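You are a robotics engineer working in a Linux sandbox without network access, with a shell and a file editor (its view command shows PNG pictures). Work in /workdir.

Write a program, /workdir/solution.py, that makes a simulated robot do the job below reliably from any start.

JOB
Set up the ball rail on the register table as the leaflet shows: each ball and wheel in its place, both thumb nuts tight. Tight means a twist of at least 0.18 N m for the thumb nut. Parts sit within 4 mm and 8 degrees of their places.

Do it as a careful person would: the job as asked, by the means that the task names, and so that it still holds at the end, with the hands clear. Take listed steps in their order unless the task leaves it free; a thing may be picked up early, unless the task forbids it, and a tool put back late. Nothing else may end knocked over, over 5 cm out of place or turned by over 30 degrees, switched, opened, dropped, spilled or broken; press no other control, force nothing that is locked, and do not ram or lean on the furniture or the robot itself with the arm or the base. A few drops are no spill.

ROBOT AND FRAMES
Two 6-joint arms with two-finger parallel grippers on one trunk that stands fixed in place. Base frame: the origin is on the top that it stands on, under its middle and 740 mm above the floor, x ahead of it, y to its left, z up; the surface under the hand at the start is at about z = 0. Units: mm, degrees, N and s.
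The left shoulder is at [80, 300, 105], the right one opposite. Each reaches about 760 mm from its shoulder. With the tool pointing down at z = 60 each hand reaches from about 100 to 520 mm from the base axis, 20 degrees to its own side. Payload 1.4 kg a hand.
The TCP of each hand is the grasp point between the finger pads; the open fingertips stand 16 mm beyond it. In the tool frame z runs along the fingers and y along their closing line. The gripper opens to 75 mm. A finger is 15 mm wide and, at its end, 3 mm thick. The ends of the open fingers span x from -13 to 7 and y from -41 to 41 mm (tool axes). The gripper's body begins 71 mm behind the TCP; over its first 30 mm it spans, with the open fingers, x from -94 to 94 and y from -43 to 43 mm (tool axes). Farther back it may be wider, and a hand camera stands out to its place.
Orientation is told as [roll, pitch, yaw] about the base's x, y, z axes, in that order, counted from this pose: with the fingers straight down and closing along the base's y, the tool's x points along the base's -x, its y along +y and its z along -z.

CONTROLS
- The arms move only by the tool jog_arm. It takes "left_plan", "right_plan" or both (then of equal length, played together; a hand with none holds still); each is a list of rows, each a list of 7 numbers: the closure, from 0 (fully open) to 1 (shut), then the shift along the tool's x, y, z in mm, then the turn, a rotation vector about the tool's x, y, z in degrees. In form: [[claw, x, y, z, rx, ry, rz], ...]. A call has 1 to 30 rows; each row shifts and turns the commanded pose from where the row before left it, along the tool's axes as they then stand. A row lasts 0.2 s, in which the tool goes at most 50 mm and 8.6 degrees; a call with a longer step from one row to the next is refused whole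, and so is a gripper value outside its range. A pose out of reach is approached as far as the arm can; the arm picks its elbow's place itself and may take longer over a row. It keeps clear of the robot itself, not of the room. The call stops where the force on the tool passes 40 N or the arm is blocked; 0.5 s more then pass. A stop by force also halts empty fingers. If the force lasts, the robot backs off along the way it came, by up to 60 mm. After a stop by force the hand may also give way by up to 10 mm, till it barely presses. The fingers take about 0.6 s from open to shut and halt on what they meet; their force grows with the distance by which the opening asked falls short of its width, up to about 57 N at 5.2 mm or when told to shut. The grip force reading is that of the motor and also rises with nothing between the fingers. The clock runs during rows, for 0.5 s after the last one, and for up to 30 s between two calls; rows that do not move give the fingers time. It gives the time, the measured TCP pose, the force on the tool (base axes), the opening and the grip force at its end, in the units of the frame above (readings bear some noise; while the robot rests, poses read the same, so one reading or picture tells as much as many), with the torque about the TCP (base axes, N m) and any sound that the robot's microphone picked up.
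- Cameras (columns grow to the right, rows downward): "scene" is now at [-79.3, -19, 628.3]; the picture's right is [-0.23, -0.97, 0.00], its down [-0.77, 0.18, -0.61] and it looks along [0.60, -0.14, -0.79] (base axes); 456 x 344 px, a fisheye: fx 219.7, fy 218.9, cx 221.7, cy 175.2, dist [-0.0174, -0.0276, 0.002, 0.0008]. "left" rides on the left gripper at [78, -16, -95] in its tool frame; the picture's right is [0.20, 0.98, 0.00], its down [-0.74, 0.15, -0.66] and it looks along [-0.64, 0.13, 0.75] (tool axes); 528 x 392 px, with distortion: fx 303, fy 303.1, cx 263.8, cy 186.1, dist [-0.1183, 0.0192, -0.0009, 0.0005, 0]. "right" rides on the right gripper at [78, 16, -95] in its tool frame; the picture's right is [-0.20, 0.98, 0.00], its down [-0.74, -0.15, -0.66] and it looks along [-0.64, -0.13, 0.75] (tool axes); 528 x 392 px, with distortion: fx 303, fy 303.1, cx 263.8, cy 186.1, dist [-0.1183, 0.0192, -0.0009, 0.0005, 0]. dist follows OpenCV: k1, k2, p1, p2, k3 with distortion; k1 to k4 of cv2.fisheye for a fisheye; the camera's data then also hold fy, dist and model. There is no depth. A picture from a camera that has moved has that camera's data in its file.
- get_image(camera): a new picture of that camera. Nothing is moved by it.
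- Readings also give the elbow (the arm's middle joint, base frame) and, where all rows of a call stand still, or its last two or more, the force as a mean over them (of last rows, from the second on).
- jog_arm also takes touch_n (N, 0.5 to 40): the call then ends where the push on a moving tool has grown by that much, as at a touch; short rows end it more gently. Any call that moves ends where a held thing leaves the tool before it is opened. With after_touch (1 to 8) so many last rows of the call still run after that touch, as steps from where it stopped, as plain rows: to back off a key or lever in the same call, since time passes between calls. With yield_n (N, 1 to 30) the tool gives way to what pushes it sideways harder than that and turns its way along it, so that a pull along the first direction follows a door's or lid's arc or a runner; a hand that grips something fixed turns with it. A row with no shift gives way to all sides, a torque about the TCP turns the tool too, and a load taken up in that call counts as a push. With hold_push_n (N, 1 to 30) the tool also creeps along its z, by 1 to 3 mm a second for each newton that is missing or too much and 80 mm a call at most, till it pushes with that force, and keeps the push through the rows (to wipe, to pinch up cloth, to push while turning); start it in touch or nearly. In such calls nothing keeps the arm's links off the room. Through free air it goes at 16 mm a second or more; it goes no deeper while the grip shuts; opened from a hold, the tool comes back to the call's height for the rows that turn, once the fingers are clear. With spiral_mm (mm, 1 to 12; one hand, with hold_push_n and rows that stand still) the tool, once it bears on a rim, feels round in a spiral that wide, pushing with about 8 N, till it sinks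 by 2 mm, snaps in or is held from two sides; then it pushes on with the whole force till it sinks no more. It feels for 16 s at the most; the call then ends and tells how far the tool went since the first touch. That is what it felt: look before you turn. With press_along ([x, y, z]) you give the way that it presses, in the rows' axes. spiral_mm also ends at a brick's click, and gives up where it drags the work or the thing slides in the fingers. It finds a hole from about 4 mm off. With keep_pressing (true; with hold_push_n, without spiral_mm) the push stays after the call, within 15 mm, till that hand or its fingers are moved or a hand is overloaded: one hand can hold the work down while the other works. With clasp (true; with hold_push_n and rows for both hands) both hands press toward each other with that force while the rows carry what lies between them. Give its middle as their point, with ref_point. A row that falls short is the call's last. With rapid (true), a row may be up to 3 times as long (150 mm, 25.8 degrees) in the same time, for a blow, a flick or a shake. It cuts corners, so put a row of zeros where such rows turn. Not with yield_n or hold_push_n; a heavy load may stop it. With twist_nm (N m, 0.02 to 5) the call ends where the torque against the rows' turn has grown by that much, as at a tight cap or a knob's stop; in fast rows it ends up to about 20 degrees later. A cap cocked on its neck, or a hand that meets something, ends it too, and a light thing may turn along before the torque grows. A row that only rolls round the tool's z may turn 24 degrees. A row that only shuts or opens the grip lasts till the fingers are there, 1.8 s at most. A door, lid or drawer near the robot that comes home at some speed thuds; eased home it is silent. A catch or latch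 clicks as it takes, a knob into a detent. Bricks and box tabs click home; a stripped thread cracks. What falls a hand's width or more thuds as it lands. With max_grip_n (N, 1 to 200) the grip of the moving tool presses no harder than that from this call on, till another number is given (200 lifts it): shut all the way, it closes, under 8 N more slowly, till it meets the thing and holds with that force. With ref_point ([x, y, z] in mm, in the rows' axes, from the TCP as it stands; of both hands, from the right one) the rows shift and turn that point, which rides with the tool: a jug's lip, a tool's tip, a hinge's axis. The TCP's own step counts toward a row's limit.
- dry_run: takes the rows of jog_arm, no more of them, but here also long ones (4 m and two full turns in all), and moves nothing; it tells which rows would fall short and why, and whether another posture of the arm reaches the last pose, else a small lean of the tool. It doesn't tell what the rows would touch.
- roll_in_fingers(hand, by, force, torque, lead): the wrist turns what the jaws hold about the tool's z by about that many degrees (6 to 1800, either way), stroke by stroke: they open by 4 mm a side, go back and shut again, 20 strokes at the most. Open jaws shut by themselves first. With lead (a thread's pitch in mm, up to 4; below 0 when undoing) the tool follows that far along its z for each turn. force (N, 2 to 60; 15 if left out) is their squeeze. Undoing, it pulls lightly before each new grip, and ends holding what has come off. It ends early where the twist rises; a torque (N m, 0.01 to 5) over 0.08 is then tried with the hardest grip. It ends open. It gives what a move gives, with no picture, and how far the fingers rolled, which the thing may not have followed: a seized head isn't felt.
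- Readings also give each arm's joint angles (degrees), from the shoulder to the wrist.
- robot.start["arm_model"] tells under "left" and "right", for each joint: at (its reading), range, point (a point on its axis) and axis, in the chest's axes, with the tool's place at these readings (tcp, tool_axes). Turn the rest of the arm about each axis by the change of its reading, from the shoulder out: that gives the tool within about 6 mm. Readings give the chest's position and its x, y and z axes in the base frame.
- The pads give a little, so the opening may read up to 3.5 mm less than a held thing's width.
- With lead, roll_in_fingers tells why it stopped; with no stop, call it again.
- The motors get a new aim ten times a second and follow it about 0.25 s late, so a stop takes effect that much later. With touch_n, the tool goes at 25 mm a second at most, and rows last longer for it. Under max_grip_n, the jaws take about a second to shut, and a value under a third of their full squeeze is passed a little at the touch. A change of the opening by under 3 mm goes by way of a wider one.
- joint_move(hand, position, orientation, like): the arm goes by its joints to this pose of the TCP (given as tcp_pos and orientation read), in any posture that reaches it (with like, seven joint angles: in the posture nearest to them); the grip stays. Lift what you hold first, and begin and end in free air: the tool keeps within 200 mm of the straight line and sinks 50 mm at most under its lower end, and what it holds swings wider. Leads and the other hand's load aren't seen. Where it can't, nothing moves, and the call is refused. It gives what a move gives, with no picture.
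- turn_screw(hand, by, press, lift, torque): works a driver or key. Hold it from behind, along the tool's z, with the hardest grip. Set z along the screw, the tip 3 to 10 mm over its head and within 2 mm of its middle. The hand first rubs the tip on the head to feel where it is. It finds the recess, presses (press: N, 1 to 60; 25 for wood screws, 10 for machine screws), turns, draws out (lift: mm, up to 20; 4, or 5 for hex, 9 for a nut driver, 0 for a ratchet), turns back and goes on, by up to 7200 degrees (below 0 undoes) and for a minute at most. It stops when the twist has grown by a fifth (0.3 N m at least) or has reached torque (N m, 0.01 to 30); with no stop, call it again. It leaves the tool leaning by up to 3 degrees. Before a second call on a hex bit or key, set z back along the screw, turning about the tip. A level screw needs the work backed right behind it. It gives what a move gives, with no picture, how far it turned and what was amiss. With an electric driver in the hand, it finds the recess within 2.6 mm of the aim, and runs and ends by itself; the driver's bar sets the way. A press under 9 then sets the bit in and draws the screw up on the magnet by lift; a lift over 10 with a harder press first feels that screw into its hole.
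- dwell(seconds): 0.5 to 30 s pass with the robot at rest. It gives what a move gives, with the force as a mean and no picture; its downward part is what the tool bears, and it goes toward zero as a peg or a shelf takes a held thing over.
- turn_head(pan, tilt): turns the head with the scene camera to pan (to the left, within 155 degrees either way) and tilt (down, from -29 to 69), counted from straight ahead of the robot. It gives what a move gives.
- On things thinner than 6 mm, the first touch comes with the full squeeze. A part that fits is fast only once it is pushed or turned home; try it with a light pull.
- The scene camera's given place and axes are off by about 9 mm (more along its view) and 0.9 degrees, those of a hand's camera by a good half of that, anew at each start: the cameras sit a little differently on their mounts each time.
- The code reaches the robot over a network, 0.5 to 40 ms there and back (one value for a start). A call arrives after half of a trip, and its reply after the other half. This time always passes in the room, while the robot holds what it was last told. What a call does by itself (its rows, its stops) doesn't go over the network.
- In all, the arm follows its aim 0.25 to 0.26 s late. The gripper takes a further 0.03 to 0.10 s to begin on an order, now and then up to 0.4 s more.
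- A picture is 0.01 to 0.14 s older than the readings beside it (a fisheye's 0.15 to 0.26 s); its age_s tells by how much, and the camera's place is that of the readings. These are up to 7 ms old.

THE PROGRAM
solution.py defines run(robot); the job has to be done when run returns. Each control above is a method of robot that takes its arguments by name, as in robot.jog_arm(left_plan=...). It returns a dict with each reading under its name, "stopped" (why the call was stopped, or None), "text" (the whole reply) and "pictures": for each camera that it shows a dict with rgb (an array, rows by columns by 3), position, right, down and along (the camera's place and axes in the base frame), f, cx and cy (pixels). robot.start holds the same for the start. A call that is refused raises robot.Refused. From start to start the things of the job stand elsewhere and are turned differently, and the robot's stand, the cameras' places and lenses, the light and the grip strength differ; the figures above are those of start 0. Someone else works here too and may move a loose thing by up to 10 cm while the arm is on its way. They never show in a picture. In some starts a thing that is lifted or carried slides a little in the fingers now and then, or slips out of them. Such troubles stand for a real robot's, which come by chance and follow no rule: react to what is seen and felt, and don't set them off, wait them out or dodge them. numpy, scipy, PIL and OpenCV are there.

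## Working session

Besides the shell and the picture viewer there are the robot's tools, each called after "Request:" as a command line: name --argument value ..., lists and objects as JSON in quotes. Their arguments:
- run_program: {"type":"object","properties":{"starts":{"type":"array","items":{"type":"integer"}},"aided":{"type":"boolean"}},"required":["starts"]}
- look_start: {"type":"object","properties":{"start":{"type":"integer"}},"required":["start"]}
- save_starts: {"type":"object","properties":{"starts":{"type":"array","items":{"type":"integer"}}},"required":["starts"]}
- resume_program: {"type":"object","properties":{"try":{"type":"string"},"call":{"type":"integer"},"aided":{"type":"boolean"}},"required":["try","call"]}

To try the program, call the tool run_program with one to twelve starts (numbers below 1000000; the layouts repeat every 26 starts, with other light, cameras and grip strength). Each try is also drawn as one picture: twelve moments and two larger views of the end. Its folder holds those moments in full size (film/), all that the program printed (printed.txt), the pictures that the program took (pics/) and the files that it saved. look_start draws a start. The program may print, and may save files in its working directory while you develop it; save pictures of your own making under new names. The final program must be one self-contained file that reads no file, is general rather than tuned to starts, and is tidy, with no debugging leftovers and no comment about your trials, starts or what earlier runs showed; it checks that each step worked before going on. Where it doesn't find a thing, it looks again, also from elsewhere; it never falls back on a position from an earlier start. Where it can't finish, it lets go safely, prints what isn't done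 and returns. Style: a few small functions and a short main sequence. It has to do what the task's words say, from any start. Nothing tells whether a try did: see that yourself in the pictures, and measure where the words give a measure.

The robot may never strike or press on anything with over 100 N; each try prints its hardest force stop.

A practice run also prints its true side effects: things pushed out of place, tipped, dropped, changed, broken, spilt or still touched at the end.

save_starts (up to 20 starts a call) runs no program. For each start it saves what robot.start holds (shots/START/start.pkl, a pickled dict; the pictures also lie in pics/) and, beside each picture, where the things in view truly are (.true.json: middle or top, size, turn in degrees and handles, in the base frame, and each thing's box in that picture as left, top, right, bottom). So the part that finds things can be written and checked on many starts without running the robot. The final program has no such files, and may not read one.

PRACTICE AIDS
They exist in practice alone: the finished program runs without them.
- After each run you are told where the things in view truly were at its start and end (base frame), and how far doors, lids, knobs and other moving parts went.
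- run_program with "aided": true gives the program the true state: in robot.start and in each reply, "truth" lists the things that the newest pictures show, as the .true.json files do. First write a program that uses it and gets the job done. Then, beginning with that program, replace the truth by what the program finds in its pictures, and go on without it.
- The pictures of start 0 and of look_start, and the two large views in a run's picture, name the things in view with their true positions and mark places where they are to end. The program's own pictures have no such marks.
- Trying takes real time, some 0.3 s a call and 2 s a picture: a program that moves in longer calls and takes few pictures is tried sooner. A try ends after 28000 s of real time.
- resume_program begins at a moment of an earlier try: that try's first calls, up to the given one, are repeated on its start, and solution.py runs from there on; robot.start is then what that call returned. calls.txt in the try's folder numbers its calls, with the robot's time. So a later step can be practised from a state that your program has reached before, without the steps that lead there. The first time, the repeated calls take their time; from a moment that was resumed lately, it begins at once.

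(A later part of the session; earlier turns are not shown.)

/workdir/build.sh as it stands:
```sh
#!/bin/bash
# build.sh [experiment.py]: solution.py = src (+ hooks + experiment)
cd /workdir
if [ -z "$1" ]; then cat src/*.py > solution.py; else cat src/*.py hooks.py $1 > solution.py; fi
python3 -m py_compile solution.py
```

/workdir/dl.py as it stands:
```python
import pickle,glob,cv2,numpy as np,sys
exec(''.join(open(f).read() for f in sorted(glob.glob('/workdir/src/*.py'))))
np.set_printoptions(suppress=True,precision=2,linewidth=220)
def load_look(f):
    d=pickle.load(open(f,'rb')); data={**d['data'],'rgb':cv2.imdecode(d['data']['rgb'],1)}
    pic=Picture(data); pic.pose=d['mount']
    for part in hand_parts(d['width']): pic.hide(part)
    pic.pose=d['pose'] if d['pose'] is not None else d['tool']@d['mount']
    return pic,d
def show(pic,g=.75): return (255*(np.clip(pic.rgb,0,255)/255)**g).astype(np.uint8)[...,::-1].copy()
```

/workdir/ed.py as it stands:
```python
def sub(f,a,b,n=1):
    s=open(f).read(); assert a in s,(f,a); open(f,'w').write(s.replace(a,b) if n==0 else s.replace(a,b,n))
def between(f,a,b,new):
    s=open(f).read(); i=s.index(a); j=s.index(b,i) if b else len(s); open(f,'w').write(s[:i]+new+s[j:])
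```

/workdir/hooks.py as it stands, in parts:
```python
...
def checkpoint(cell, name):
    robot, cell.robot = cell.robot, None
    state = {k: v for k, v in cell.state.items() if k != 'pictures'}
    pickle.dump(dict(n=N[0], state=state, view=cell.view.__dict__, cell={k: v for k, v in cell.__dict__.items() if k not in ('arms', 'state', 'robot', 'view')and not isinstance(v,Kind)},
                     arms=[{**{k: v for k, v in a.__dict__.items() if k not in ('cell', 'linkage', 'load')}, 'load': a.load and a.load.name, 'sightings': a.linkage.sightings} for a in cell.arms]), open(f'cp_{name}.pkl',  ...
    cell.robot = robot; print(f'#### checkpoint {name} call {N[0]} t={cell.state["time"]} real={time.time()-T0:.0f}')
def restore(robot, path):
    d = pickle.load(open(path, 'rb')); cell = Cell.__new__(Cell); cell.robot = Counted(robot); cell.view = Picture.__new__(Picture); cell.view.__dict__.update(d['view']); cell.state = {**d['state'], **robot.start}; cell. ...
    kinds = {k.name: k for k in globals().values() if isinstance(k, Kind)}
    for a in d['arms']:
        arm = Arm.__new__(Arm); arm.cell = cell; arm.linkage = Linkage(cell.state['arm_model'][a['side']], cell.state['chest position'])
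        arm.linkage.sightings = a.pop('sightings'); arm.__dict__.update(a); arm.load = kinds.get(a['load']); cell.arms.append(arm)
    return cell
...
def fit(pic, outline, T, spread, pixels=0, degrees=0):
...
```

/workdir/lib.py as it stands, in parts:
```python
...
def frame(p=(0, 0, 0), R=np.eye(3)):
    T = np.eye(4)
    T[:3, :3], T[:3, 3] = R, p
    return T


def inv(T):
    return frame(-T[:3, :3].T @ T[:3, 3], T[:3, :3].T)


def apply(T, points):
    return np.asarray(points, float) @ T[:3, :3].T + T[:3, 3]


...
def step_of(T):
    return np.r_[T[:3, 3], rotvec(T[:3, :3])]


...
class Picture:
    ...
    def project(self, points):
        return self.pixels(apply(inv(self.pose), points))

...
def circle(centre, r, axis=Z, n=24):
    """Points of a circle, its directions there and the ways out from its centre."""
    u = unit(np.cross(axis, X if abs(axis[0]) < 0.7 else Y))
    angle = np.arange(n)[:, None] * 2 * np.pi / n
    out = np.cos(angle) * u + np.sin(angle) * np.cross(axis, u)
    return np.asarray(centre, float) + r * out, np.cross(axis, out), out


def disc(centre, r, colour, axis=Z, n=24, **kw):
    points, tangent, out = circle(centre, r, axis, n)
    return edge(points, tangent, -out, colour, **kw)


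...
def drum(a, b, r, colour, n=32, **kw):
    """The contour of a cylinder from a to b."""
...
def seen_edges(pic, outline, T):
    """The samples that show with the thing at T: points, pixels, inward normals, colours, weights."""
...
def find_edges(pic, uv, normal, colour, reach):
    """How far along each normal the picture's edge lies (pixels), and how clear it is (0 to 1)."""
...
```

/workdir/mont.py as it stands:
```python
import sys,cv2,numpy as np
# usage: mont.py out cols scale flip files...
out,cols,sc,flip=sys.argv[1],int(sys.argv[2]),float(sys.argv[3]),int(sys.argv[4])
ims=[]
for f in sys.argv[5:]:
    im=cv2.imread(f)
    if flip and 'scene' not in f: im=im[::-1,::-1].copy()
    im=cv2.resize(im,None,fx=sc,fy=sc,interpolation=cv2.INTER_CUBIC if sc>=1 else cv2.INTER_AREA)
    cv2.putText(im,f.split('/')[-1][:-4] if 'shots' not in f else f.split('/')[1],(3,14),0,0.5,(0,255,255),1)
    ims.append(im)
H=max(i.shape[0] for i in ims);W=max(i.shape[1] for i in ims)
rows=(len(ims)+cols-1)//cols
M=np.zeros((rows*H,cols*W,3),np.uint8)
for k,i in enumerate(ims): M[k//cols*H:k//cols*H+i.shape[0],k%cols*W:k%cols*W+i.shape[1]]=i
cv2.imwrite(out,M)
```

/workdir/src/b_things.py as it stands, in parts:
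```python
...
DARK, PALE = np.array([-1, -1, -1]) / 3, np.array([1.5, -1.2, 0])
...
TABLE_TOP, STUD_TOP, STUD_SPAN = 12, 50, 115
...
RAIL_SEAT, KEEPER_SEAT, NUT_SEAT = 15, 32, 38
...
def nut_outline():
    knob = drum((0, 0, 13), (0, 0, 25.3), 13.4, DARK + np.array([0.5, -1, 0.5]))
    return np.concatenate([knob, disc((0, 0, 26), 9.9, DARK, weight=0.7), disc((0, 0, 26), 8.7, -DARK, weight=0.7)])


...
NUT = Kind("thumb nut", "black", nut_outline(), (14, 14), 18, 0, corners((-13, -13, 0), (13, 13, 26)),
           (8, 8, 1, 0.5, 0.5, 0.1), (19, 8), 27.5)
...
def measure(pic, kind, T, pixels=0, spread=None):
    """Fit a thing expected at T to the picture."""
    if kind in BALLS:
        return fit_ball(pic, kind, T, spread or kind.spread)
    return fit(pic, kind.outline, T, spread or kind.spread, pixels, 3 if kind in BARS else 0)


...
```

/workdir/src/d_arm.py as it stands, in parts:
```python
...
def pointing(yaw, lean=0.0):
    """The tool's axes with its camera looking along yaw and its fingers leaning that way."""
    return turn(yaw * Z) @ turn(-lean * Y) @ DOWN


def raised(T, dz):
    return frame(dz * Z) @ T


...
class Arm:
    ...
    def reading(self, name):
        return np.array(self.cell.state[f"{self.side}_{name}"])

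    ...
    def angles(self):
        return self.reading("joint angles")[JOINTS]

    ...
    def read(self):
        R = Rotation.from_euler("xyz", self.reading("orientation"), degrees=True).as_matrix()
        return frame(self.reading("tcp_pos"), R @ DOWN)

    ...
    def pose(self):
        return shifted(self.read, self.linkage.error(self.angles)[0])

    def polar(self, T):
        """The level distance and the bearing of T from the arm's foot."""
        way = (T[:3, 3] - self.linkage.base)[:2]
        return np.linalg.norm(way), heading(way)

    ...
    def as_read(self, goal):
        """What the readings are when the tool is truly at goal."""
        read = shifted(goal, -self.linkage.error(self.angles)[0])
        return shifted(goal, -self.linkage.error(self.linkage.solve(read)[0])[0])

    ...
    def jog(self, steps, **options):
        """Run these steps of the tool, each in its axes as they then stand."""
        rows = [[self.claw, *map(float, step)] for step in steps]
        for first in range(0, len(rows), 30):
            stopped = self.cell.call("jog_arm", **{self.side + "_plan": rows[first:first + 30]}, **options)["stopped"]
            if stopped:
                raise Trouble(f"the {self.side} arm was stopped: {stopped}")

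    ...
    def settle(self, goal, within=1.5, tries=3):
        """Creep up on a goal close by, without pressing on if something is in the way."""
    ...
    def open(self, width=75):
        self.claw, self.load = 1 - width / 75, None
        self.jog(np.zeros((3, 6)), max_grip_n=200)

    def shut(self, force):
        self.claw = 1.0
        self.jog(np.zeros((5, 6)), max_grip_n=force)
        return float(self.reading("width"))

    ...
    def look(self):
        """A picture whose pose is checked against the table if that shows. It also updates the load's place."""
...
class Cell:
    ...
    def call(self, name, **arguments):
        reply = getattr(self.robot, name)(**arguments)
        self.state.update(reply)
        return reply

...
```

View /workdir/v/a.png

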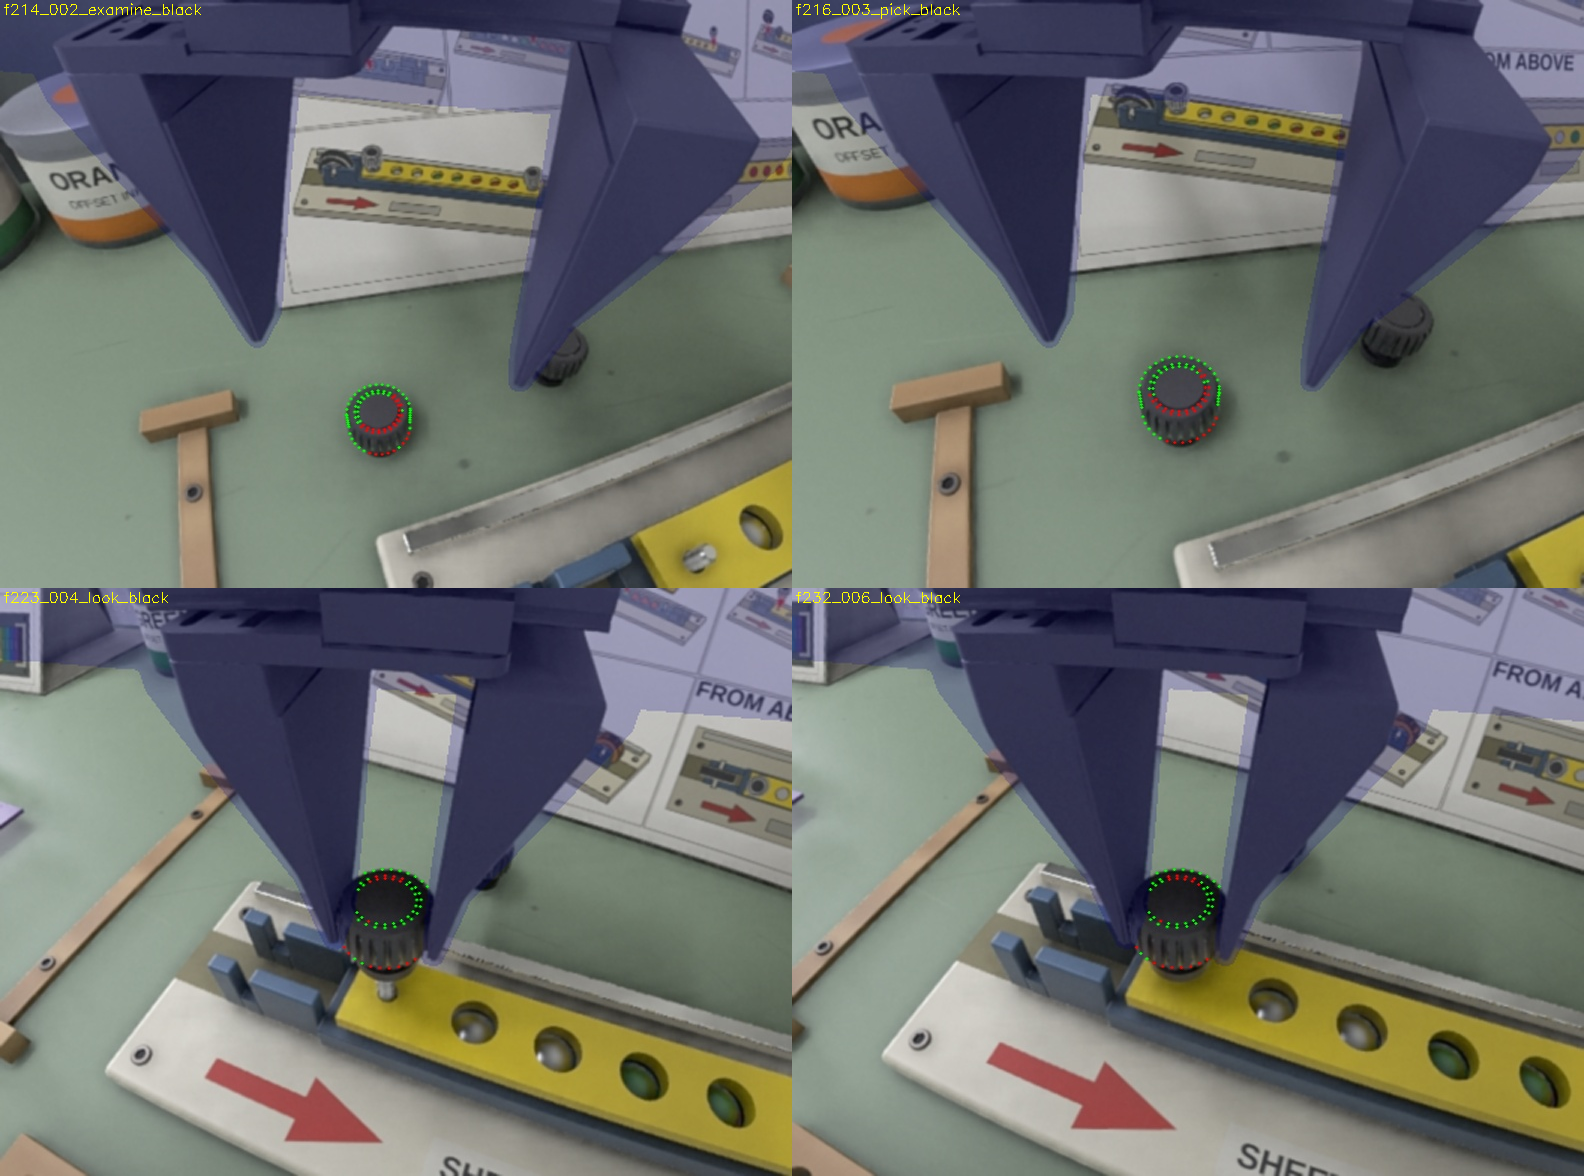

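```bash
cd /workdir && cat > nut1.py <<'E'
exec(open('dl.py').read())
def crop(pic,p,outline,T,half=45,s=5):
    c=pic.project(p); M=np.array([[-s,0,half*s+s*c[0]],[0,-s,half*s+s*c[1]]])
    im=cv2.warpAffine(show(pic,.55),M,(2*half*s,2*half*s),flags=cv2.INTER_CUBIC); raw=im.copy()
    P,uv,n,col,w=seen_edges(pic,outline,T)
    if len(P):
      off,cl=find_edges(pic,uv,n,col,2)
      for q,a,b in zip(uv,off,cl): cv2.circle(im,tuple(np.round(M@[*q,1]).astype(int)),2,(0,255,0) if abs(a)<1 and b>.4 else (0,0,255),-1)
    return np.vstack([raw,im])
if __name__=='__main__':
  ims=[]
  for f,xy in (('013_start0/look055',(349,155)),('014_start0/look075',(358,62)),('018_start0/look216',(349,155)),('018_start0/look223',None)):
    pic,d=load_look(f'runs/{f}.pkl')
    T=d['table']@frame((xy[0]-255,xy[1]+40,0)) if xy else d['tool']@d['in_hand']
    r=measure(pic,NUT,T); print(r.share,step_of(inv(T)@r.pose))
    ims.append(crop(pic,apply(T,14*Z),NUT.outline,r.pose))
  cv2.imwrite('v/a.png',np.hstack(ims))
E
python3 nut1.py
```

```text
0.0 [0. 0. 0. 0. 0. 0.]
0.5807961693016697 [ 0.13 -0.99 -0.19  0.01  0.02  0.  ]
0.5201756191787021 [-1.2   0.93 -0.27  0.05  0.01  0.  ]
0.4877635447412638 [ 0.03 -0.54 -0.33  0.07 -0.01  0.  ]
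```

View /workdir/v/a.png

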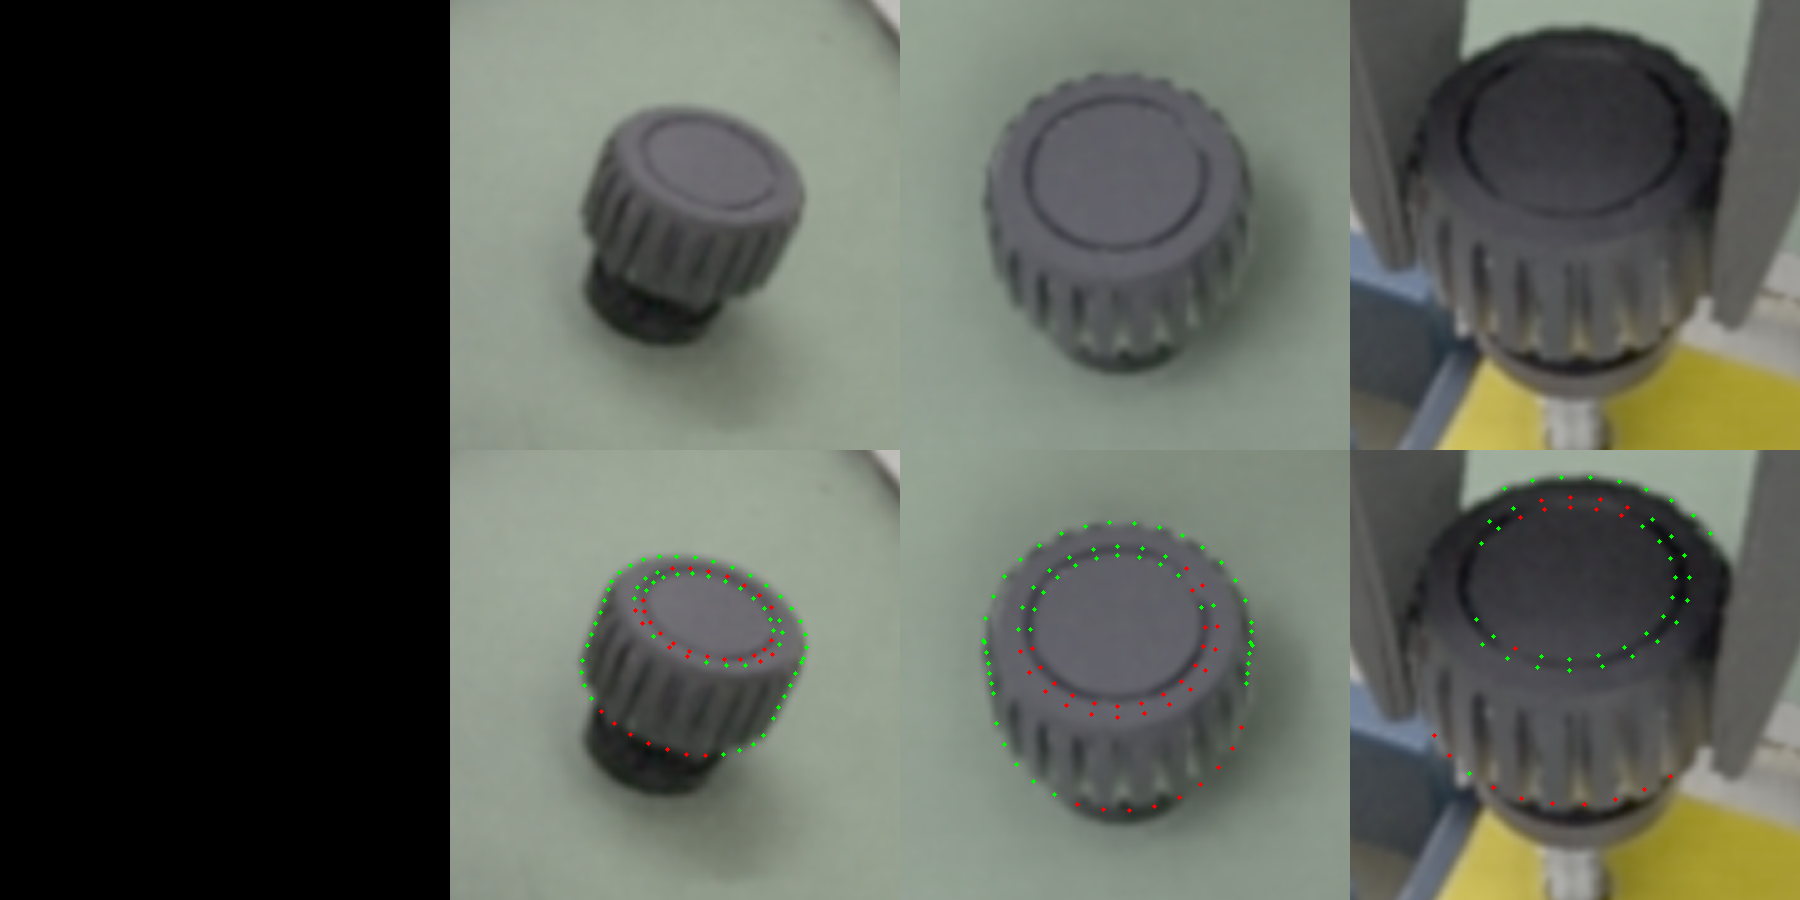

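```bash
cd /workdir && cat > x2.py <<'E'

def run(robot):
    cell = restore(robot, '/workdir/runs/018_start0/cp_down.pkl')
    arm = cell.arms[0]
    seat = cell.seat(STUD_SPAN, NUT_SEAT)
    nut = lambda: (inv(seat) @ arm.pose @ arm.in_hand)[:3, 3] + [0, 0, NUT_SEAT]
    arm.jog(np.zeros((6, 6)), hold_push_n=5); print(cell.state['text']); print('nut', nut())
    for k in range(4):
        r = cell.call('roll_in_fingers', hand='left', by=1080, force=20, torque=0.3, lead=1.5)
        print({k: v for k, v in r.items() if k not in ('text', 'pictures') and 'right' not in k and 'chest' not in k}); print('nut', nut())
        arm.load = None; pic = arm.look()
        f = measure(pic, NUT, raised(seat, 4), 10, (1, 1, 5, .5, .5, .1)); print('seen', step_of(inv(seat) @ f.pose))
        if 'twist' in r['text'] and k > 1: break
E
./build.sh x2.py
cat > nut2.py <<'E'
exec(open('dl.py').read())
from scipy.optimize import minimize
items=[]
for f in sorted(glob.glob('runs/01[4678]_start0/look*.pkl')):
    pic,d=load_look(f)
    for xy in ((349,155),(358,62)):
        if xy[0]==349 and d['n']>216: continue
        T=d['table']@frame((xy[0]-255,xy[1]+40,0))
        if d['load']=='keeper bar' or np.linalg.norm(pic.pose[:3,3]-T[:3,3])>260: continue
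        if len(seen_edges(pic,NUT.outline,T)[0])>80: items.append((pic,T))
print(len(items))
items=items[::max(1,len(items)//10)]
def outline(p):
    r,z0,z1,ring,fl,zf=p
    c=DARK+np.array([.5,-1,.5])
    knob=drum((0,0,z0),(0,0,z1),r,c); knob[knob[:,0,2]<z0+.1,6,2]=.5
    foot=drum((0,0,zf),(0,0,3),fl,DARK); foot=foot[foot[:,0,2]<zf+.1]
    return np.concatenate([knob,disc((0,0,26),ring+.6,DARK,weight=.5),disc((0,0,26),ring-.6,-DARK,weight=.5),foot])
def cost(p):
    return -np.mean([fit(pic,outline(p),T,(3,3,.3,.2,.2,.1)).share for pic,T in items])
p=np.array([13.1,13,25.3,8.8,9,0.]); c=cost(p); print(c)
for s in (.4,.2,.2):
  for i in range(6):
    for d in (s,-s):
        while True:
            q=p.copy(); q[i]+=d*(1,2,1,1,1,2)[i]; cq=cost(q)
            if cq<c-1e-4: p,c=q,cq
            else: break
  print(p,c)
for pic,T in items:
    r=fit(pic,outline(p),T,(3,3,.3,.2,.2,.1)); print(round(r.share,2),round(measure(pic,NUT,T).share,2),step_of(inv(T)@r.pose)[:3])
E
python3 nut2.py
```

```text
5
-0.6203147679821368
[13.5 13.8 24.9  8.8  9.8  0. ] -0.7574442333426765
[13.5 13.  24.3  8.8  9.8  0. ] -0.7919613680287395
[13.7 13.4 24.1  8.8  9.8  0. ] -0.8067787461586292
0.84 0.54 [0.57 0.78 0.1 ]
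0.84 0.54 [0.73 0.66 0.09]
0.82 0.58 [ 0.56 -0.5   0.03]
0.78 0.57 [-0.31  1.13 -0.04]
0.76 0.52 [-0.54  0.88 -0.08]
```

Request:
resume_program --try "018_start0" --call 231

```text
start 0: the program ran to its end; ended at 570 s after 9 calls; force stops 0; side effects: rail cage is still touched; picture: runs/019_start0/film.png
truly, at the start (base frame, mm): ball rail middle [288.0, -379.0, 13.0], turned 4.0 degrees; keeper bar middle [285.0, 240.0, 15.0], turned 0.0 degrees; steel ball middle [147.0, 125.0, 16.0], turned -90.0 degrees; glass ball middle [147.0, 167.0, 16.0], turned -90.0 degrees; rubber wheel middle [353.0, -241.0, 22.0], turned -90.0 degrees; brush wheel middle [353.0, -161.0, 22.0], turned -90.0 degrees; thumb nut middle [349.0, 155.0, 13.0], turned -157.0 degrees; thumb nut middle [358.0, 62.0, 13.0], turned 164.0 degrees; orange ink can middle [595.0, 285.0, 46.0], turned -80.0 degrees; colour strip middle [220.0, 375.0, 14.0], turned 0.0 degrees; post nut middle [345.0, 485.0, 12.0], turned -180.0 degrees; green ink can middle [585.0, 420.0, 46.0], turned -87.0 degrees; leaflet middle [515.0, -30.0, 133.0], turned -96.0 degrees; colour strip middle [220.0, 525.0, 14.0], turned 0.0 degrees; front cover middle [220.0, 600.0, 14.0], turned 0.0 degrees
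truly, at the end (base frame, mm): ball rail middle [255.0, -39.0, 28.0], turned 90.0 degrees; keeper bar middle [255.0, -39.0, 35.0], turned -90.0 degrees; steel ball middle [255.0, 18.0, 23.0], turned -37.0 degrees; steel ball middle [255.0, 45.0, 23.0], turned -103.0 degrees; glass ball middle [255.0, -11.0, 23.0], turned -110.0 degrees; glass ball middle [255.0, -40.0, 23.0], turned 45.0 degrees; plastic ball middle [255.0, -96.0, 23.0], turned -67.0 degrees; plastic ball middle [255.0, -67.0, 23.0], turned -109.0 degrees; rubber wheel middle [353.0, -241.0, 22.0], turned -90.0 degrees; brush wheel middle [353.0, -161.0, 22.0], turned -90.0 degrees; thumb nut middle [255.0, 75.0, 56.0], turned 67.0 degrees; leaflet middle [515.0, -30.0, 133.0], turned -96.0 degrees; colour strip middle [220.0, 375.0, 14.0], turned 0.0 degrees; colour strip middle [220.0, 450.0, 14.0], turned 0.0 degrees; orange ink can middle [595.0, 285.0, 46.0], turned -80.0 degrees
left_joint angles': [57.0, 6.7, 0.0, 111.0, 63.0, 90.1, -93.2], 'left_elbow': [88.1, 257.9, 367.0], 'head pan, tilt': [0.1, 62.0], 'fingers rolled': 170.0, 'strokes': 4}
nut [ 2.2   0.77 37.25]
   [234] fit sight n=2160 share 0.50 step [ 0.16  0.94  0.85  0.54  0.13 -0.  ]
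   [234] fit run_black n=124 share 0.56 step [-1.04  0.68 -1.18 -0.26 -0.24  0.  ]
seen [-1.04  0.68  2.82 -0.26 -0.24  0.  ]
   [235] ! fingers rolled: 3.0
{'stopped': None, 'time': 433.4, 'left_tcp_pos': [259.8, 69.1, 57.6], 'left_orientation': [-0.1, 0.9, -174.8], 'left_ft_force': [0.7, -0.7, -0.4], 'left_mean force': [0.46, -0.53, -0.07], 'left_moment': [-0.05, -0.02, -0.03], 'left_width': 74.9, 'left_grip_force': 0.1, 'left_joint angles': [56.9, 4.0, 0.0, 116.2, 59.5, 90.9, -117.9], 'left_elbow': [81.0, 267.9, 368.1], 'head pan, tilt': [0.1, 62.0], 'fingers rolled': 3.0, 'strokes': 3}
nut [-5.84 -2.   28.19]
   [236] fit sight n=2160 share 0.56 step [-0.44  1.74 -0.38  0.09  0.35  0.25]
   [236] fit run_black n=124 share 0.52 step [-0.74  0.05  0.64 -0.04 -0.07  0.  ]
seen [-0.74  0.05  4.64 -0.04 -0.07  0.  ]
   [237] ! fingers rolled: 2.0
{'stopped': None, 'time': 496.0, 'left_tcp_pos': [254.4, 73.5, 59.1], 'left_orientation': [-0.6, 0.8, -175.2], 'left_ft_force': [-0.3, 0.1, 0.3], 'left_mean force': [0.52, -0.61, 0.28], 'left_moment': [-0.02, 0.01, -0.03], 'left_width': 74.9, 'left_grip_force': 0.0, 'left_joint angles': [57.4, 2.8, 0.0, 117.0, 60.3, 91.0, -117.8], 'left_elbow': [78.0, 271.9, 369.2], 'head pan, tilt': [0.1, 62.0], 'fingers rolled': 2.0, 'strokes': 2}
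nut [-2.52  3.02 30.1 ]
   [238] fit sight n=2160 share 0.47 step [ 1.15 -0.25 -0.3  -0.12  0.17  0.03]
   [238] fit run_black n=124 share 0.50 step [-0.58  0.43  1.04 -0.08 -0.06 -0.  ]
seen [-0.58  0.43  5.04 -0.08 -0.06 -0.  ]
   [239] ! fingers rolled: 3.0
{'stopped': None, 'time': 570.3, 'left_tcp_pos': [255.2, 59.0, 59.6], 'left_orientation': [1.7, 1.9, -176.8], 'left_ft_force': [-0.1, -0.8, 0.6], 'left_mean force': [-0.01, -1.26, 1.11], 'left_moment': [-0.02, 0.02, 0.03], 'left_width': 74.9, 'left_grip_force': 0.0, 'left_joint angles': [58.6, 3.1, 0.0, 116.9, 57.6, 90.8, -118.3], 'left_elbow': [77.9, 271.0, 369.0], 'head pan, tilt': [0.1, 62.0], 'fingers rolled': 3.0, 'strokes': 3}
nut [-18.04   1.97  30.8 ]
   [240] fit sight n=2160 share 0.50 step [ 0.82  1.93 -0.49  0.22  0.06  0.1 ]
   [240] fit run_black n=124 share 0.42 step [-0.74 -0.16  2.06  0.02 -0.05  0.  ]
seen [-0.74 -0.16  6.06  0.02 -0.05  0.  ]
```

```bash
cd /workdir && head -c 2500 runs/019_start0/printed.txt; echo; tail -9 runs/019_start0/calls.txt; python3 mont.py v/a.png 2 1 0 runs/019_start0/f234*black.jpg runs/019_start0/f236*black.jpg
```

```text
time: 299.8
left_tcp_pos: [255.7, 76.9, 71.2]
left_orientation: [0.6, -0.5, 7.4]
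left_ft_force: [2.1, -2.6, 6.5]
left_mean force: [1.38, -1.63, 5.44]
left_moment: [0.32, 0.05, 0.02]
left_width: 26.3
left_grip_force: 56.8
left_joint angles: [42.7, 12.5, 0.0, 102.9, 64.8, 90.7, 50.1]
left_elbow: [116.9, 247.9, 362.9]
right_tcp_pos: [301.7, -373.2, 114.4]
right_orientation: [0.2, 2.4, -2.3]
right_ft_force: [0.3, 0.3, 0.0]
right_mean force: [-0.49, 0.26, 0.0]
right_moment: [0.01, 0.0, -0.01]
right_width: 74.9
right_grip_force: 0.0
right_joint angles: [-14.5, 7.3, 0.0, 99.8, 75.3, 90.3, -12.2]
right_elbow: [112.0, -313.0, 367.1]
left joints allow a turn about the tool's z of: [180.0, -60.0]
chest position: [0.1, -0.2, 105.0]
chest axes: [[1.0, 0.0, 0.0001], [0.0, 1.0, 0.0], [-0.0001, 0.0, 1.0]]
head pan, tilt: [0.1, 62.0]
nut [ 1.25 -0.74 42.56]
   [233] ! fingers rolled: 170.0
{'stopped': None, 'time': 360.0, 'left_tcp_pos': [258.0, 76.7, 66.3], 'left_orientation': [-0.7, 0.1, -150.2], 'left_ft_force': [0.5, -1.4, 1.2], 'left_mean force': [1.0, -1.89, 0.36], 'left_moment': [-0.01, -0.01, -0.03], 'left_width': 74.9, 'left_grip_force': 0.0, 'left_joint angles': [57.0, 6.7, 0.0, 111.0, 63.0, 90.1, -93.2], 'left_elbow': [88.1, 257.9, 367.0], 'head pan, tilt': [0.1, 62.0], 'fingers rolled': 170.0, 'strokes': 4}
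nut [ 2.2   0.77 37.25]
   [234] fit sight n=2160 share 0.50 step [ 0.16  0.94  0.85  0.54  0.13 -0.  ]
   [234] fit run_black n=124 share 0.56 step [-1.04  0.68 -1.18 -0.26 -0.24  0.  ]
seen [-1.04  0.68  2.82 -0.26 -0.24  0.  ]
   [235] ! fingers rolled: 3.0
{'stopped': None, 'time': 433.4, 'left_tcp_pos': [259.8, 69.1, 57.6], 'left_orientation': [-0.1, 0.9, -174.8], 'left_ft_force': [0.7, -0.7, -0.4], 'left_mean force': [0.46, -0.53, -0.07], 'left_moment': [-0.05, -0.02, -0.03], 'left_width': 74.9, 'left_grip_force': 0.1, 'left_joint angles': [56.9, 4.0, 0.0, 116.2, 59.5, 90.9, -117.9], 'left_elbow': [81.0, 267.9, 368.1], 'head pan, tilt': [0.1, 62.0], 'fingers rolled': 3.0, 'strokes': 3}
nut [-5.84 -2.   28.19]
   [236] fit sight n=2160 share 0.56 step [-0.44  1.74 -0.38  0.09  0.35  0.25]
   [236] fit run_black n=124 share 0.52 step [-0.74  0.05  0.64 -0.04 -0.07  0.  ]
seen [-0.74  0.05  4.64 -0.04 -0.07  0.  ]
   [237] ! fingers rolled: 2.0
{'stopped': None, 'time': 496.0, 'left_tcp_pos': [254.4, 73.5, 59.1], 'left_orientation': [-0.6, 0.8, -175.2], 'left_ft_force': [-0.3, 0.1, 0.3], 'left_mean force': [0.52, -0.61, 0.28], 'left_moment': [-0.02, 0.01,
232 299.8 s jog_arm
233 360.0 s roll_in_fingers
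234 360.0 s get_image
235 433.4 s roll_in_fingers
236 433.4 s get_image
237 496.0 s roll_in_fingers
238 496.0 s get_image
239 570.3 s roll_in_fingers
240 570.4 s get_image
```

View /workdir/v/a.png

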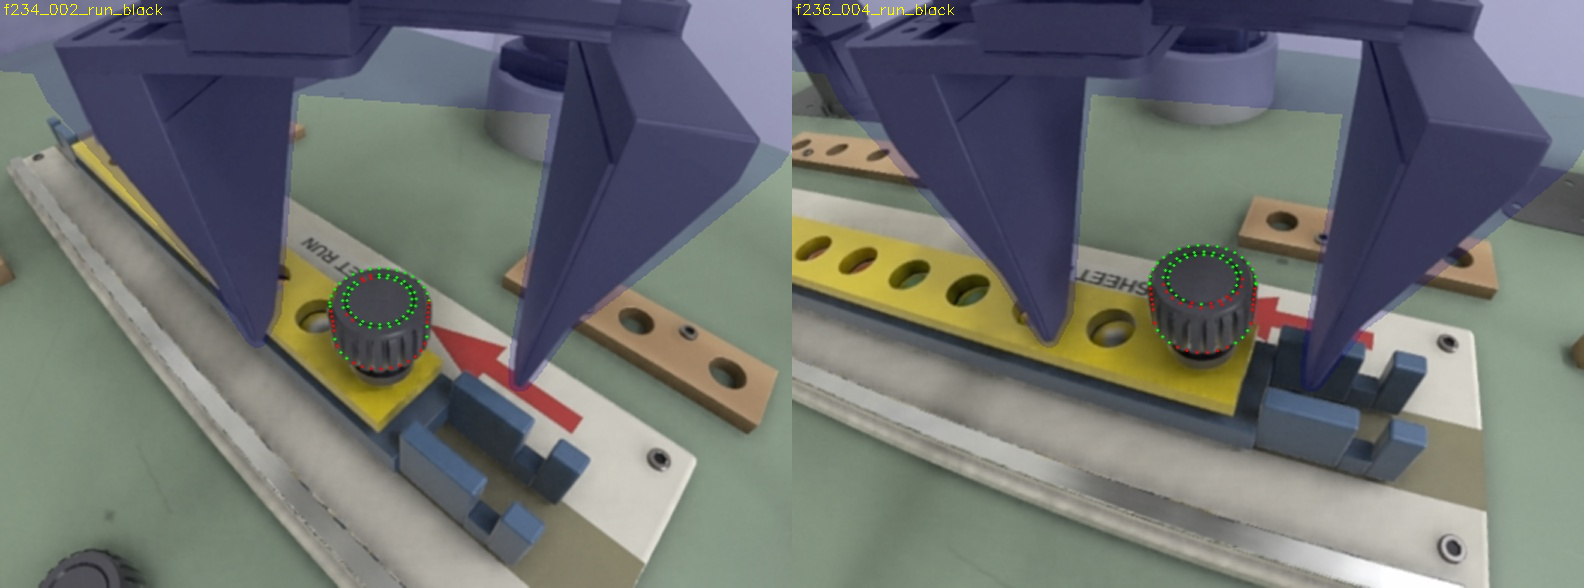

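```bash
cd /workdir && python3 - <<'E'
from ed import *
f='src/b_things.py'
between(f,'def nut_outline','def wheel_outline','''def nut_outline():
    knob = drum((0, 0, 13.4), (0, 0, 24.2), 13.6, DARK + np.array([0.5, -1, 0.5]))
    foot = drum((0, 0, 0), (0, 0, 3), 9.6, DARK)
    ring = [disc((0, 0, 26), 9.4, DARK, weight=0.5), disc((0, 0, 26), 8.2, -DARK, weight=0.5)]
    return np.concatenate([knob, foot[foot[:, 0, 2] < 0.1], *ring])


''')
E
cat > x2.py <<'E'

def run(robot):
    cell = restore(robot, '/workdir/runs/018_start0/cp_down.pkl')
    arm = cell.arms[0]
    seat = cell.seat(STUD_SPAN, NUT_SEAT)
    bearing = arm.polar(seat)[1]
    nut = lambda: (inv(seat) @ arm.pose @ frame(27 * Z))[:3, 3] + [0, 0, NUT_SEAT]
    at = lambda z, roll: frame(seat[:3, 3] * [1, 1, 0] + (z + 27) * Z, pointing(bearing + roll))
    def sweep(z, a, b, **options):
        rolls = np.linspace(a, b, int(abs(b - a) / 8) + 2)
        way = [arm.read] + [arm.as_read(at(z, r)) for r in rolls[1:]]
        rows = [[arm.claw, *map(float, step_of(inv(p) @ q))] for p, q in zip(way, way[1:])]
        r = cell.call('jog_arm', left_plan=rows, **options)
        print('sweep', a, b, 'nut', nut(), 'j6', arm.angles[5], 'F', arm.reading('ft_force'), 'M', arm.reading('moment'), 'w', arm.reading('width'), r['stopped'])
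        return r
    z = 43
    sweep(z, 60, 0); sweep(z, 0, -50); sweep(z, -50, -100)
    for k in range(12):
        arm.open(40)
        if k % 2 == 0:
            pic = arm.look()
            f = measure(pic, NUT, raised(seat, z - NUT_SEAT), 10, (.3, .3, 5, .2, .2, .1)); print('seen', step_of(inv(seat) @ f.pose)[:3] + [0, 0, NUT_SEAT]); z = f.pose[2, 3]
            print([t for t in cell.state.get('truth', []) if 'thumb' in t['name']][:1])
        sweep(z, -100, 100)
        arm.settle(at(z, 100))
        arm.shut(25)
        r = sweep(z - .5, 100, -100, twist_nm=0.15)
        if r['stopped'] or arm.angles[5] > -70: print(r['text']); break
    checkpoint(cell, 'tight')
E
./build.sh x2.py
```

```text
(no output)
```

Request:
resume_program --try "018_start0" --call 231 --aided true

```text
start 0: the program ran to its end; ended at 490 s after 64 calls; force stops 0; side effects: rail nut0 is still touched; picture: runs/020_start0/film.png
truly, at the start (base frame, mm): ball rail middle [288.0, -379.0, 13.0], turned 4.0 degrees; keeper bar middle [285.0, 240.0, 15.0], turned 0.0 degrees; steel ball middle [147.0, 125.0, 16.0], turned -90.0 degrees; glass ball middle [147.0, 167.0, 16.0], turned -90.0 degrees; rubber wheel middle [353.0, -241.0, 22.0], turned -90.0 degrees; brush wheel middle [353.0, -161.0, 22.0], turned -90.0 degrees; thumb nut middle [349.0, 155.0, 13.0], turned -157.0 degrees; thumb nut middle [358.0, 62.0, 13.0], turned 164.0 degrees; orange ink can middle [595.0, 285.0, 46.0], turned -80.0 degrees; colour strip middle [220.0, 375.0, 14.0], turned 0.0 degrees; post nut middle [345.0, 485.0, 12.0], turned -180.0 degrees; green ink can middle [585.0, 420.0, 46.0], turned -87.0 degrees; leaflet middle [515.0, -30.0, 133.0], turned -96.0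 degrees; colour strip middle [220.0, 525.0, 14.0], turned 0.0 degrees; front cover middle [220.0, 600.0, 14.0], turned 0.0 degrees
truly, at the end (base frame, mm): ball rail middle [254.0, -40.0, 28.0], turned 90.0 degrees; keeper bar middle [254.0, -41.0, 35.0], turned -90.0 degrees; steel ball middle [255.0, 16.0, 23.0], turned -37.0 degrees; steel ball middle [254.0, 43.0, 23.0], turned -98.0 degrees; glass ball middle [253.0, -13.0, 23.0], turned -104.0 degrees; glass ball middle [255.0, -40.0, 23.0], turned 48.0 degrees; rubber wheel middle [353.0, -241.0, 22.0], turned -90.0 degrees; brush wheel middle [353.0, -161.0, 22.0], turned -90.0 degrees; thumb nut middle [255.0, 75.0, 51.0], turned -137.0 degrees; thumb nut middle [358.0, 62.0, 13.0], turned 164.0 degrees; leaflet middle [515.0, -30.0, 133.0], turned -96.0 degrees; colour strip middle [220.0, 375.0, 14.0], turned 0.0 degrees
F [ 0.5 -2.5  1.4] M [-0.13 -0.04  0.06] w 26.6 None
   [280] fit sight n=2160 share 0.56 step [-0.19 -0.11  0.07  0.07  0.02 -0.03]
   [280] fit run_black n=154 share 0.61 step [ 0.07 -0.27 -0.93  0.04 -0.02 -0.  ]
seen [ 0.07 -0.27 38.23]
[{'name': 'thumb nut', 'centre': [255.0, 75.0, 52.0], 'size': [28.0, 27.0, 26.0], 'yaw': -74.0, 'tilt': 0, 'foot_top_z': [39.0, 65.0], 'handles': [[255.0, 75.0, 59.0]]}]
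sweep -100 100 nut [ 0.62  1.97 36.85] j6 88.1 F [ 4.  -1.9  0.4] M [ 0.07  0.01 -0.01] w 39.6 None
sweep 100 -100 nut [ 0.83 -1.76 37.77] j6 -94.8 F [ 2.8 -3.4  1.5] M [0.26 0.17 0.07] w 26.6 None
sweep -100 100 nut [ 0.29  1.74 37.85] j6 88.1 F [ 2.  -1.2  1.3] M [ 0.01 -0.02 -0.05] w 39.6 None
sweep 100 -100 nut [ 0.62 -1.95 37.88] j6 -94.4 F [ 2.7 -3.1  0.5] M [0.19 0.23 0.09] w 26.6 None
   [291] fit sight n=2160 share 0.56 step [-0.2  -0.09  0.09  0.04  0.03 -0.09]
   [291] fit run_black n=154 share 0.60 step [ 0.12 -0.26 -1.15  0.02 -0.   -0.  ]
seen [ 0.12 -0.26 37.08]
[{'name': 'thumb nut', 'centre': [255.0, 75.0, 51.0], 'size': [28.0, 27.0, 26.0], 'yaw': -113.0, 'tilt': 0, 'foot_top_z': [38.0, 64.0], 'handles': [[255.0, 75.0, 58.0]]}]
sweep -100 100 nut [-0.85  2.44 36.12] j6 87.9 F [ 3.  -0.9 -1. ] M [-0.06  0.02 -0.06] w 40.0 None
   [295] ! stopped in row 4 (left hand): the torque grew by the amount asked; the commanded pose is now the measured one
sweep 100 -100 nut [-0.55  1.17 37.36] j6 64.8 F [ 4.  -3.4  1.3] M [ 0.12  0.15 -0.16] w 27.0 stopped in row 4 (left hand): the torque grew by the amount asked; the commanded pose is now the measured one
time: 489.8
left_tcp_pos: [254.6, 75.5, 64.4]
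left_orientation: [0.5, 0.0, 23.4]
left_ft_force: [4.0, -3.4, 1.3]
left_moment: [0.12, 0.15, -0.16]
left_width: 27.0
left_grip_force: 20.9
left_joint angles: [41.5, 10.9, 0.0, 106.5, 63.0, 90.2, 64.8]
left_elbow: [112.1, 254.1, 364.0]
right_tcp_pos: [301.5, -373.3, 114.2]
right_orientation: [0.2, 2.5, -2.4]
right_ft_force: [0.1, 0.5, 1.3]
right_moment: [0.01, -0.05, 0.06]
right_width: 74.9
right_grip_force: 0.1
right_joint angles: [-14.6, 7.3, 0.0, 99.7, 75.4, 90.3, -12.1]
right_elbow: [112.0, -313.0, 367.1]
left joints allow a turn about the tool's z of: [190.0, -50.0]
chest position: [0.1, -0.2, 105.0]
chest axes: [[1.0, 0.0, 0.0], [0.0, 1.0, 0.0], [0.0, 0.0, 1.0]]
head pan, tilt: [0.1, 62.0]
stopped in row 4 (left hand): the torque grew by the amount asked; the commanded pose is now the measured one
#### checkpoint tight call 295 t=489.8 real=244
```

```bash
cd /workdir && grep -E "^sweep (100|60|0|-50) |^seen|^\[\{" runs/020_start0/printed.txt | sed -E "s/'name': 'thumb nut', //; s/'size'[^]]*\], //; s/'handles.*//" | cut -c1-170
```

```text
sweep 60 0 nut [ 1.12  1.25 44.33] j6 -2.7 F [-1.   3.   0.4] M [-0.36  0.01  0.07] w 26.3 None
sweep 0 -50 nut [ 1.08 -0.01 44.69] j6 -47.4 F [ 2.8 -2.7  5.3] M [0.05 0.31 0.08] w 26.3 None
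sweep -50 -100 nut [ 1.13 -1.31 44.56] j6 -94.6 F [ 2.2 -1.2  5.7] M [-0.02  0.33  0.03] w 26.3 None
seen [-0.05 -0.31 42.58]
[{'centre': [255.0, 75.0, 57.0], 'yaw': 80.0, 'tilt': 0, 'foot_top_z': [44.0, 70.0], 
sweep 100 -100 nut [ 0.39 -1.02 43.13] j6 -94.3 F [ 1.5 -1.9  2.3] M [-0.03  0.15  0.08] w 26.6 None
sweep 100 -100 nut [ 0.63 -0.84 41.82] j6 -94.2 F [ 1.9 -0.4 -0.7] M [-0.09 -0.01  0.03] w 27.0 None
seen [ 0.1  -0.15 41.45]
[{'centre': [255.0, 75.0, 55.0], 'yaw': 41.0, 'tilt': 0, 'foot_top_z': [42.0, 68.0], 
sweep 100 -100 nut [ 0.86 -1.21 40.83] j6 -94.1 F [ 3.3 -3.1  1.2] M [-0.02  0.15  0.01] w 26.6 None
sweep 100 -100 nut [ 0.79 -1.34 40.82] j6 -93.9 F [ 2.8 -1.3  0.1] M [-0.12  0.12  0.03] w 26.6 None
seen [ 0.1  -0.26 40.32]
[{'centre': [255.0, 75.0, 54.0], 'yaw': 4.0, 'tilt': 0, 'foot_top_z': [41.0, 67.0], 
sweep 100 -100 nut [ 1.37 -2.5  40.15] j6 -94.5 F [ 3.5 -1.6  1.5] M [-0.04  0.15  0.09] w 26.6 None
sweep 100 -100 nut [ 0.17 -0.79 39.66] j6 -94.0 F [ 3.  -2.6  0.8] M [-0.07  0.2   0.07] w 27.0 None
seen [ 0.05 -0.28 39.16]
[{'centre': [255.0, 75.0, 53.0], 'yaw': -36.0, 'tilt': 0, 'foot_top_z': [40.0, 66.0], 
sweep 100 -100 nut [ 0.94 -1.84 38.58] j6 -94.0 F [ 3.7 -1.4 -0.1] M [0.01 0.16 0.03] w 26.6 None
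sweep 100 -100 nut [ 0.9  -2.11 39.28] j6 -94.2 F [ 0.5 -2.5  1.4] M [-0.13 -0.04  0.06] w 26.6 None
seen [ 0.07 -0.27 38.23]
[{'centre': [255.0, 75.0, 52.0], 'yaw': -74.0, 'tilt': 0, 'foot_top_z': [39.0, 65.0], 
sweep 100 -100 nut [ 0.83 -1.76 37.77] j6 -94.8 F [ 2.8 -3.4  1.5] M [0.26 0.17 0.07] w 26.6 None
sweep 100 -100 nut [ 0.62 -1.95 37.88] j6 -94.4 F [ 2.7 -3.1  0.5] M [0.19 0.23 0.09] w 26.6 None
seen [ 0.12 -0.26 37.08]
[{'centre': [255.0, 75.0, 51.0], 'yaw': -113.0, 'tilt': 0, 'foot_top_z': [38.0, 64.0], 
sweep 100 -100 nut [-0.55  1.17 37.36] j6 64.8 F [ 4.  -3.4  1.3] M [ 0.12  0.15 -0.16] w 27.0 stopped in row 4 (left hand): the torque grew by the amount asked; the comm
```

```bash
cd /workdir && cat > x2.py <<'E'

def run(robot):
    cell = restore(robot, '/workdir/runs/020_start0/cp_tight.pkl')
    arm = cell.arms[0]
    def say(tag): print(tag, 'yaw %.1f' % arm.reading('orientation')[2], 'j6', arm.angles[5], 'M', arm.reading('moment')[2], 'grip', arm.reading('grip_force'), cell.state.get('sound', ''), cell.state['stopped'])
    def truth():
        cell.call('get_image', camera='left'); print('   true', [(t['yaw'], t['foot_top_z']) for t in cell.state.get('truth', []) if 'thumb' in t['name']][:1])
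    truth()
    for k in range(12):
        arm.jog([[0, 0, 0, 0, 0, 2.5]]); say(k)
        if k % 4 == 3: truth()
    arm.open(40); say('open'); arm.shut(200); say('shut')
    for k in range(14):
        arm.jog([[0, 0, 0, 0, 0, 4]]); say(k)
        if k % 4 == 3: truth()
E
./build.sh x2.py
```

```text
(no output)
```

Request:
resume_program --try "020_start0" --call 295 --aided true

```text
start 0: the program ran to its end; ended at 512 s after 35 calls; force stops 0; side effects: rail nut0 is still touched; picture: runs/021_start0/film.png
truly, at the start (base frame, mm): ball rail middle [288.0, -379.0, 13.0], turned 4.0 degrees; keeper bar middle [285.0, 240.0, 15.0], turned 0.0 degrees; steel ball middle [147.0, 125.0, 16.0], turned -90.0 degrees; glass ball middle [147.0, 167.0, 16.0], turned -90.0 degrees; rubber wheel middle [353.0, -241.0, 22.0], turned -90.0 degrees; brush wheel middle [353.0, -161.0, 22.0], turned -90.0 degrees; thumb nut middle [349.0, 155.0, 13.0], turned -157.0 degrees; thumb nut middle [358.0, 62.0, 13.0], turned 164.0 degrees; orange ink can middle [595.0, 285.0, 46.0], turned -80.0 degrees; colour strip middle [220.0, 375.0, 14.0], turned 0.0 degrees; post nut middle [345.0, 485.0, 12.0], turned -180.0 degrees; green ink can middle [585.0, 420.0, 46.0], turned -87.0 degrees; leaflet middle [515.0, -30.0, 133.0], turned -96.0 degrees; colour strip middle [220.0, 525.0, 14.0], turned 0.0 degrees; front cover middle [220.0, 600.0, 14.0], turned 0.0 degrees
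truly, at the end (base frame, mm): ball rail middle [254.0, -40.0, 28.0], turned 90.0 degrees; keeper bar middle [254.0, -41.0, 35.0], turned -90.0 degrees; steel ball middle [255.0, 16.0, 23.0], turned -37.0 degrees; steel ball middle [254.0, 43.0, 23.0], turned -98.0 degrees; glass ball middle [253.0, -13.0, 23.0], turned -104.0 degrees; glass ball middle [255.0, -40.0, 23.0], turned 48.0 degrees; plastic ball middle [255.0, -69.0, 23.0], turned -108.0 degrees; rubber wheel middle [353.0, -241.0, 22.0], turned -90.0 degrees; brush wheel middle [353.0, -161.0, 22.0], turned -90.0 degrees; thumb nut middle [255.0, 75.0, 51.0], turned 173.0 degrees; leaflet middle [515.0, -30.0, 133.0], turned -96.0 degrees; colour strip middle [220.0, 375.0, 14.0], turned 0.0 degrees; colour strip middle [220.0, 450.0, 14.0], turned 0.0 degrees; orange ink can middle [595.0, 285.0, 46.0], turned -80.0 degrees
   true [(-137.0, [38.0, 64.0])]
0 yaw 22.7 j6 64.1 M 0.12 grip 21.0  None
1 yaw 20.2 j6 61.7 M 0.18 grip 21.2  None
2 yaw 18.1 j6 59.8 M 0.28 grip 21.5  None
3 yaw 15.7 j6 57.5 M 0.25 grip 20.9  None
   true [(-144.0, [38.0, 64.0])]
4 yaw 13.2 j6 55.2 M 0.24 grip 21.3  None
5 yaw 11.0 j6 53.2 M 0.25 grip 20.0  None
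6 yaw 8.5 j6 50.8 M 0.25 grip 20.5  None
7 yaw 6.2 j6 48.6 M 0.24 grip 20.6  None
   true [(-148.0, [38.0, 64.0])]
8 yaw 4.1 j6 46.7 M 0.27 grip 21.1  None
9 yaw 1.5 j6 44.3 M 0.36 grip 20.6  None
10 yaw -0.7 j6 42.4 M 0.31 grip 20.5  None
11 yaw -3.2 j6 40.3 M 0.33 grip 22.1  None
   true [(-154.0, [38.0, 64.0])]
open yaw -5.4 j6 38.1 M 0.06 grip 0.0  None
shut yaw -6.0 j6 37.7 M 0.1 grip 56.4  None
0 yaw -7.4 j6 36.5 M 0.37 grip 57.5  None
1 yaw -10.6 j6 33.6 M 0.4 grip 57.5  None
2 yaw -14.4 j6 30.2 M 0.49 grip 57.2  None
3 yaw -17.9 j6 27.1 M 0.58 grip 56.9  None
   true [(-166.0, [38.0, 64.0])]
4 yaw -21.5 j6 23.9 M 0.6 grip 56.7  None
5 yaw -25.2 j6 20.6 M 0.7 grip 57.2  None
6 yaw -28.4 j6 17.9 M 0.86 grip 56.6  None
7 yaw -32.3 j6 14.4 M 0.84 grip 57.0  None
   true [(-180.0, [38.0, 64.0])]
8 yaw -35.8 j6 11.4 M 0.89 grip 56.8  None
9 yaw -39.4 j6 8.3 M 0.94 grip 57.2  None
10 yaw -43.6 j6 4.6 M 0.92 grip 57.2  None
11 yaw -48.2 j6 0.7 M 0.8 grip 57.0  None
   true [(173.0, [38.0, 64.0])]
12 yaw -53.0 j6 -3.6 M 0.69 grip 57.1  None
13 yaw -58.1 j6 -8.0 M 0.57 grip 56.7  None
```

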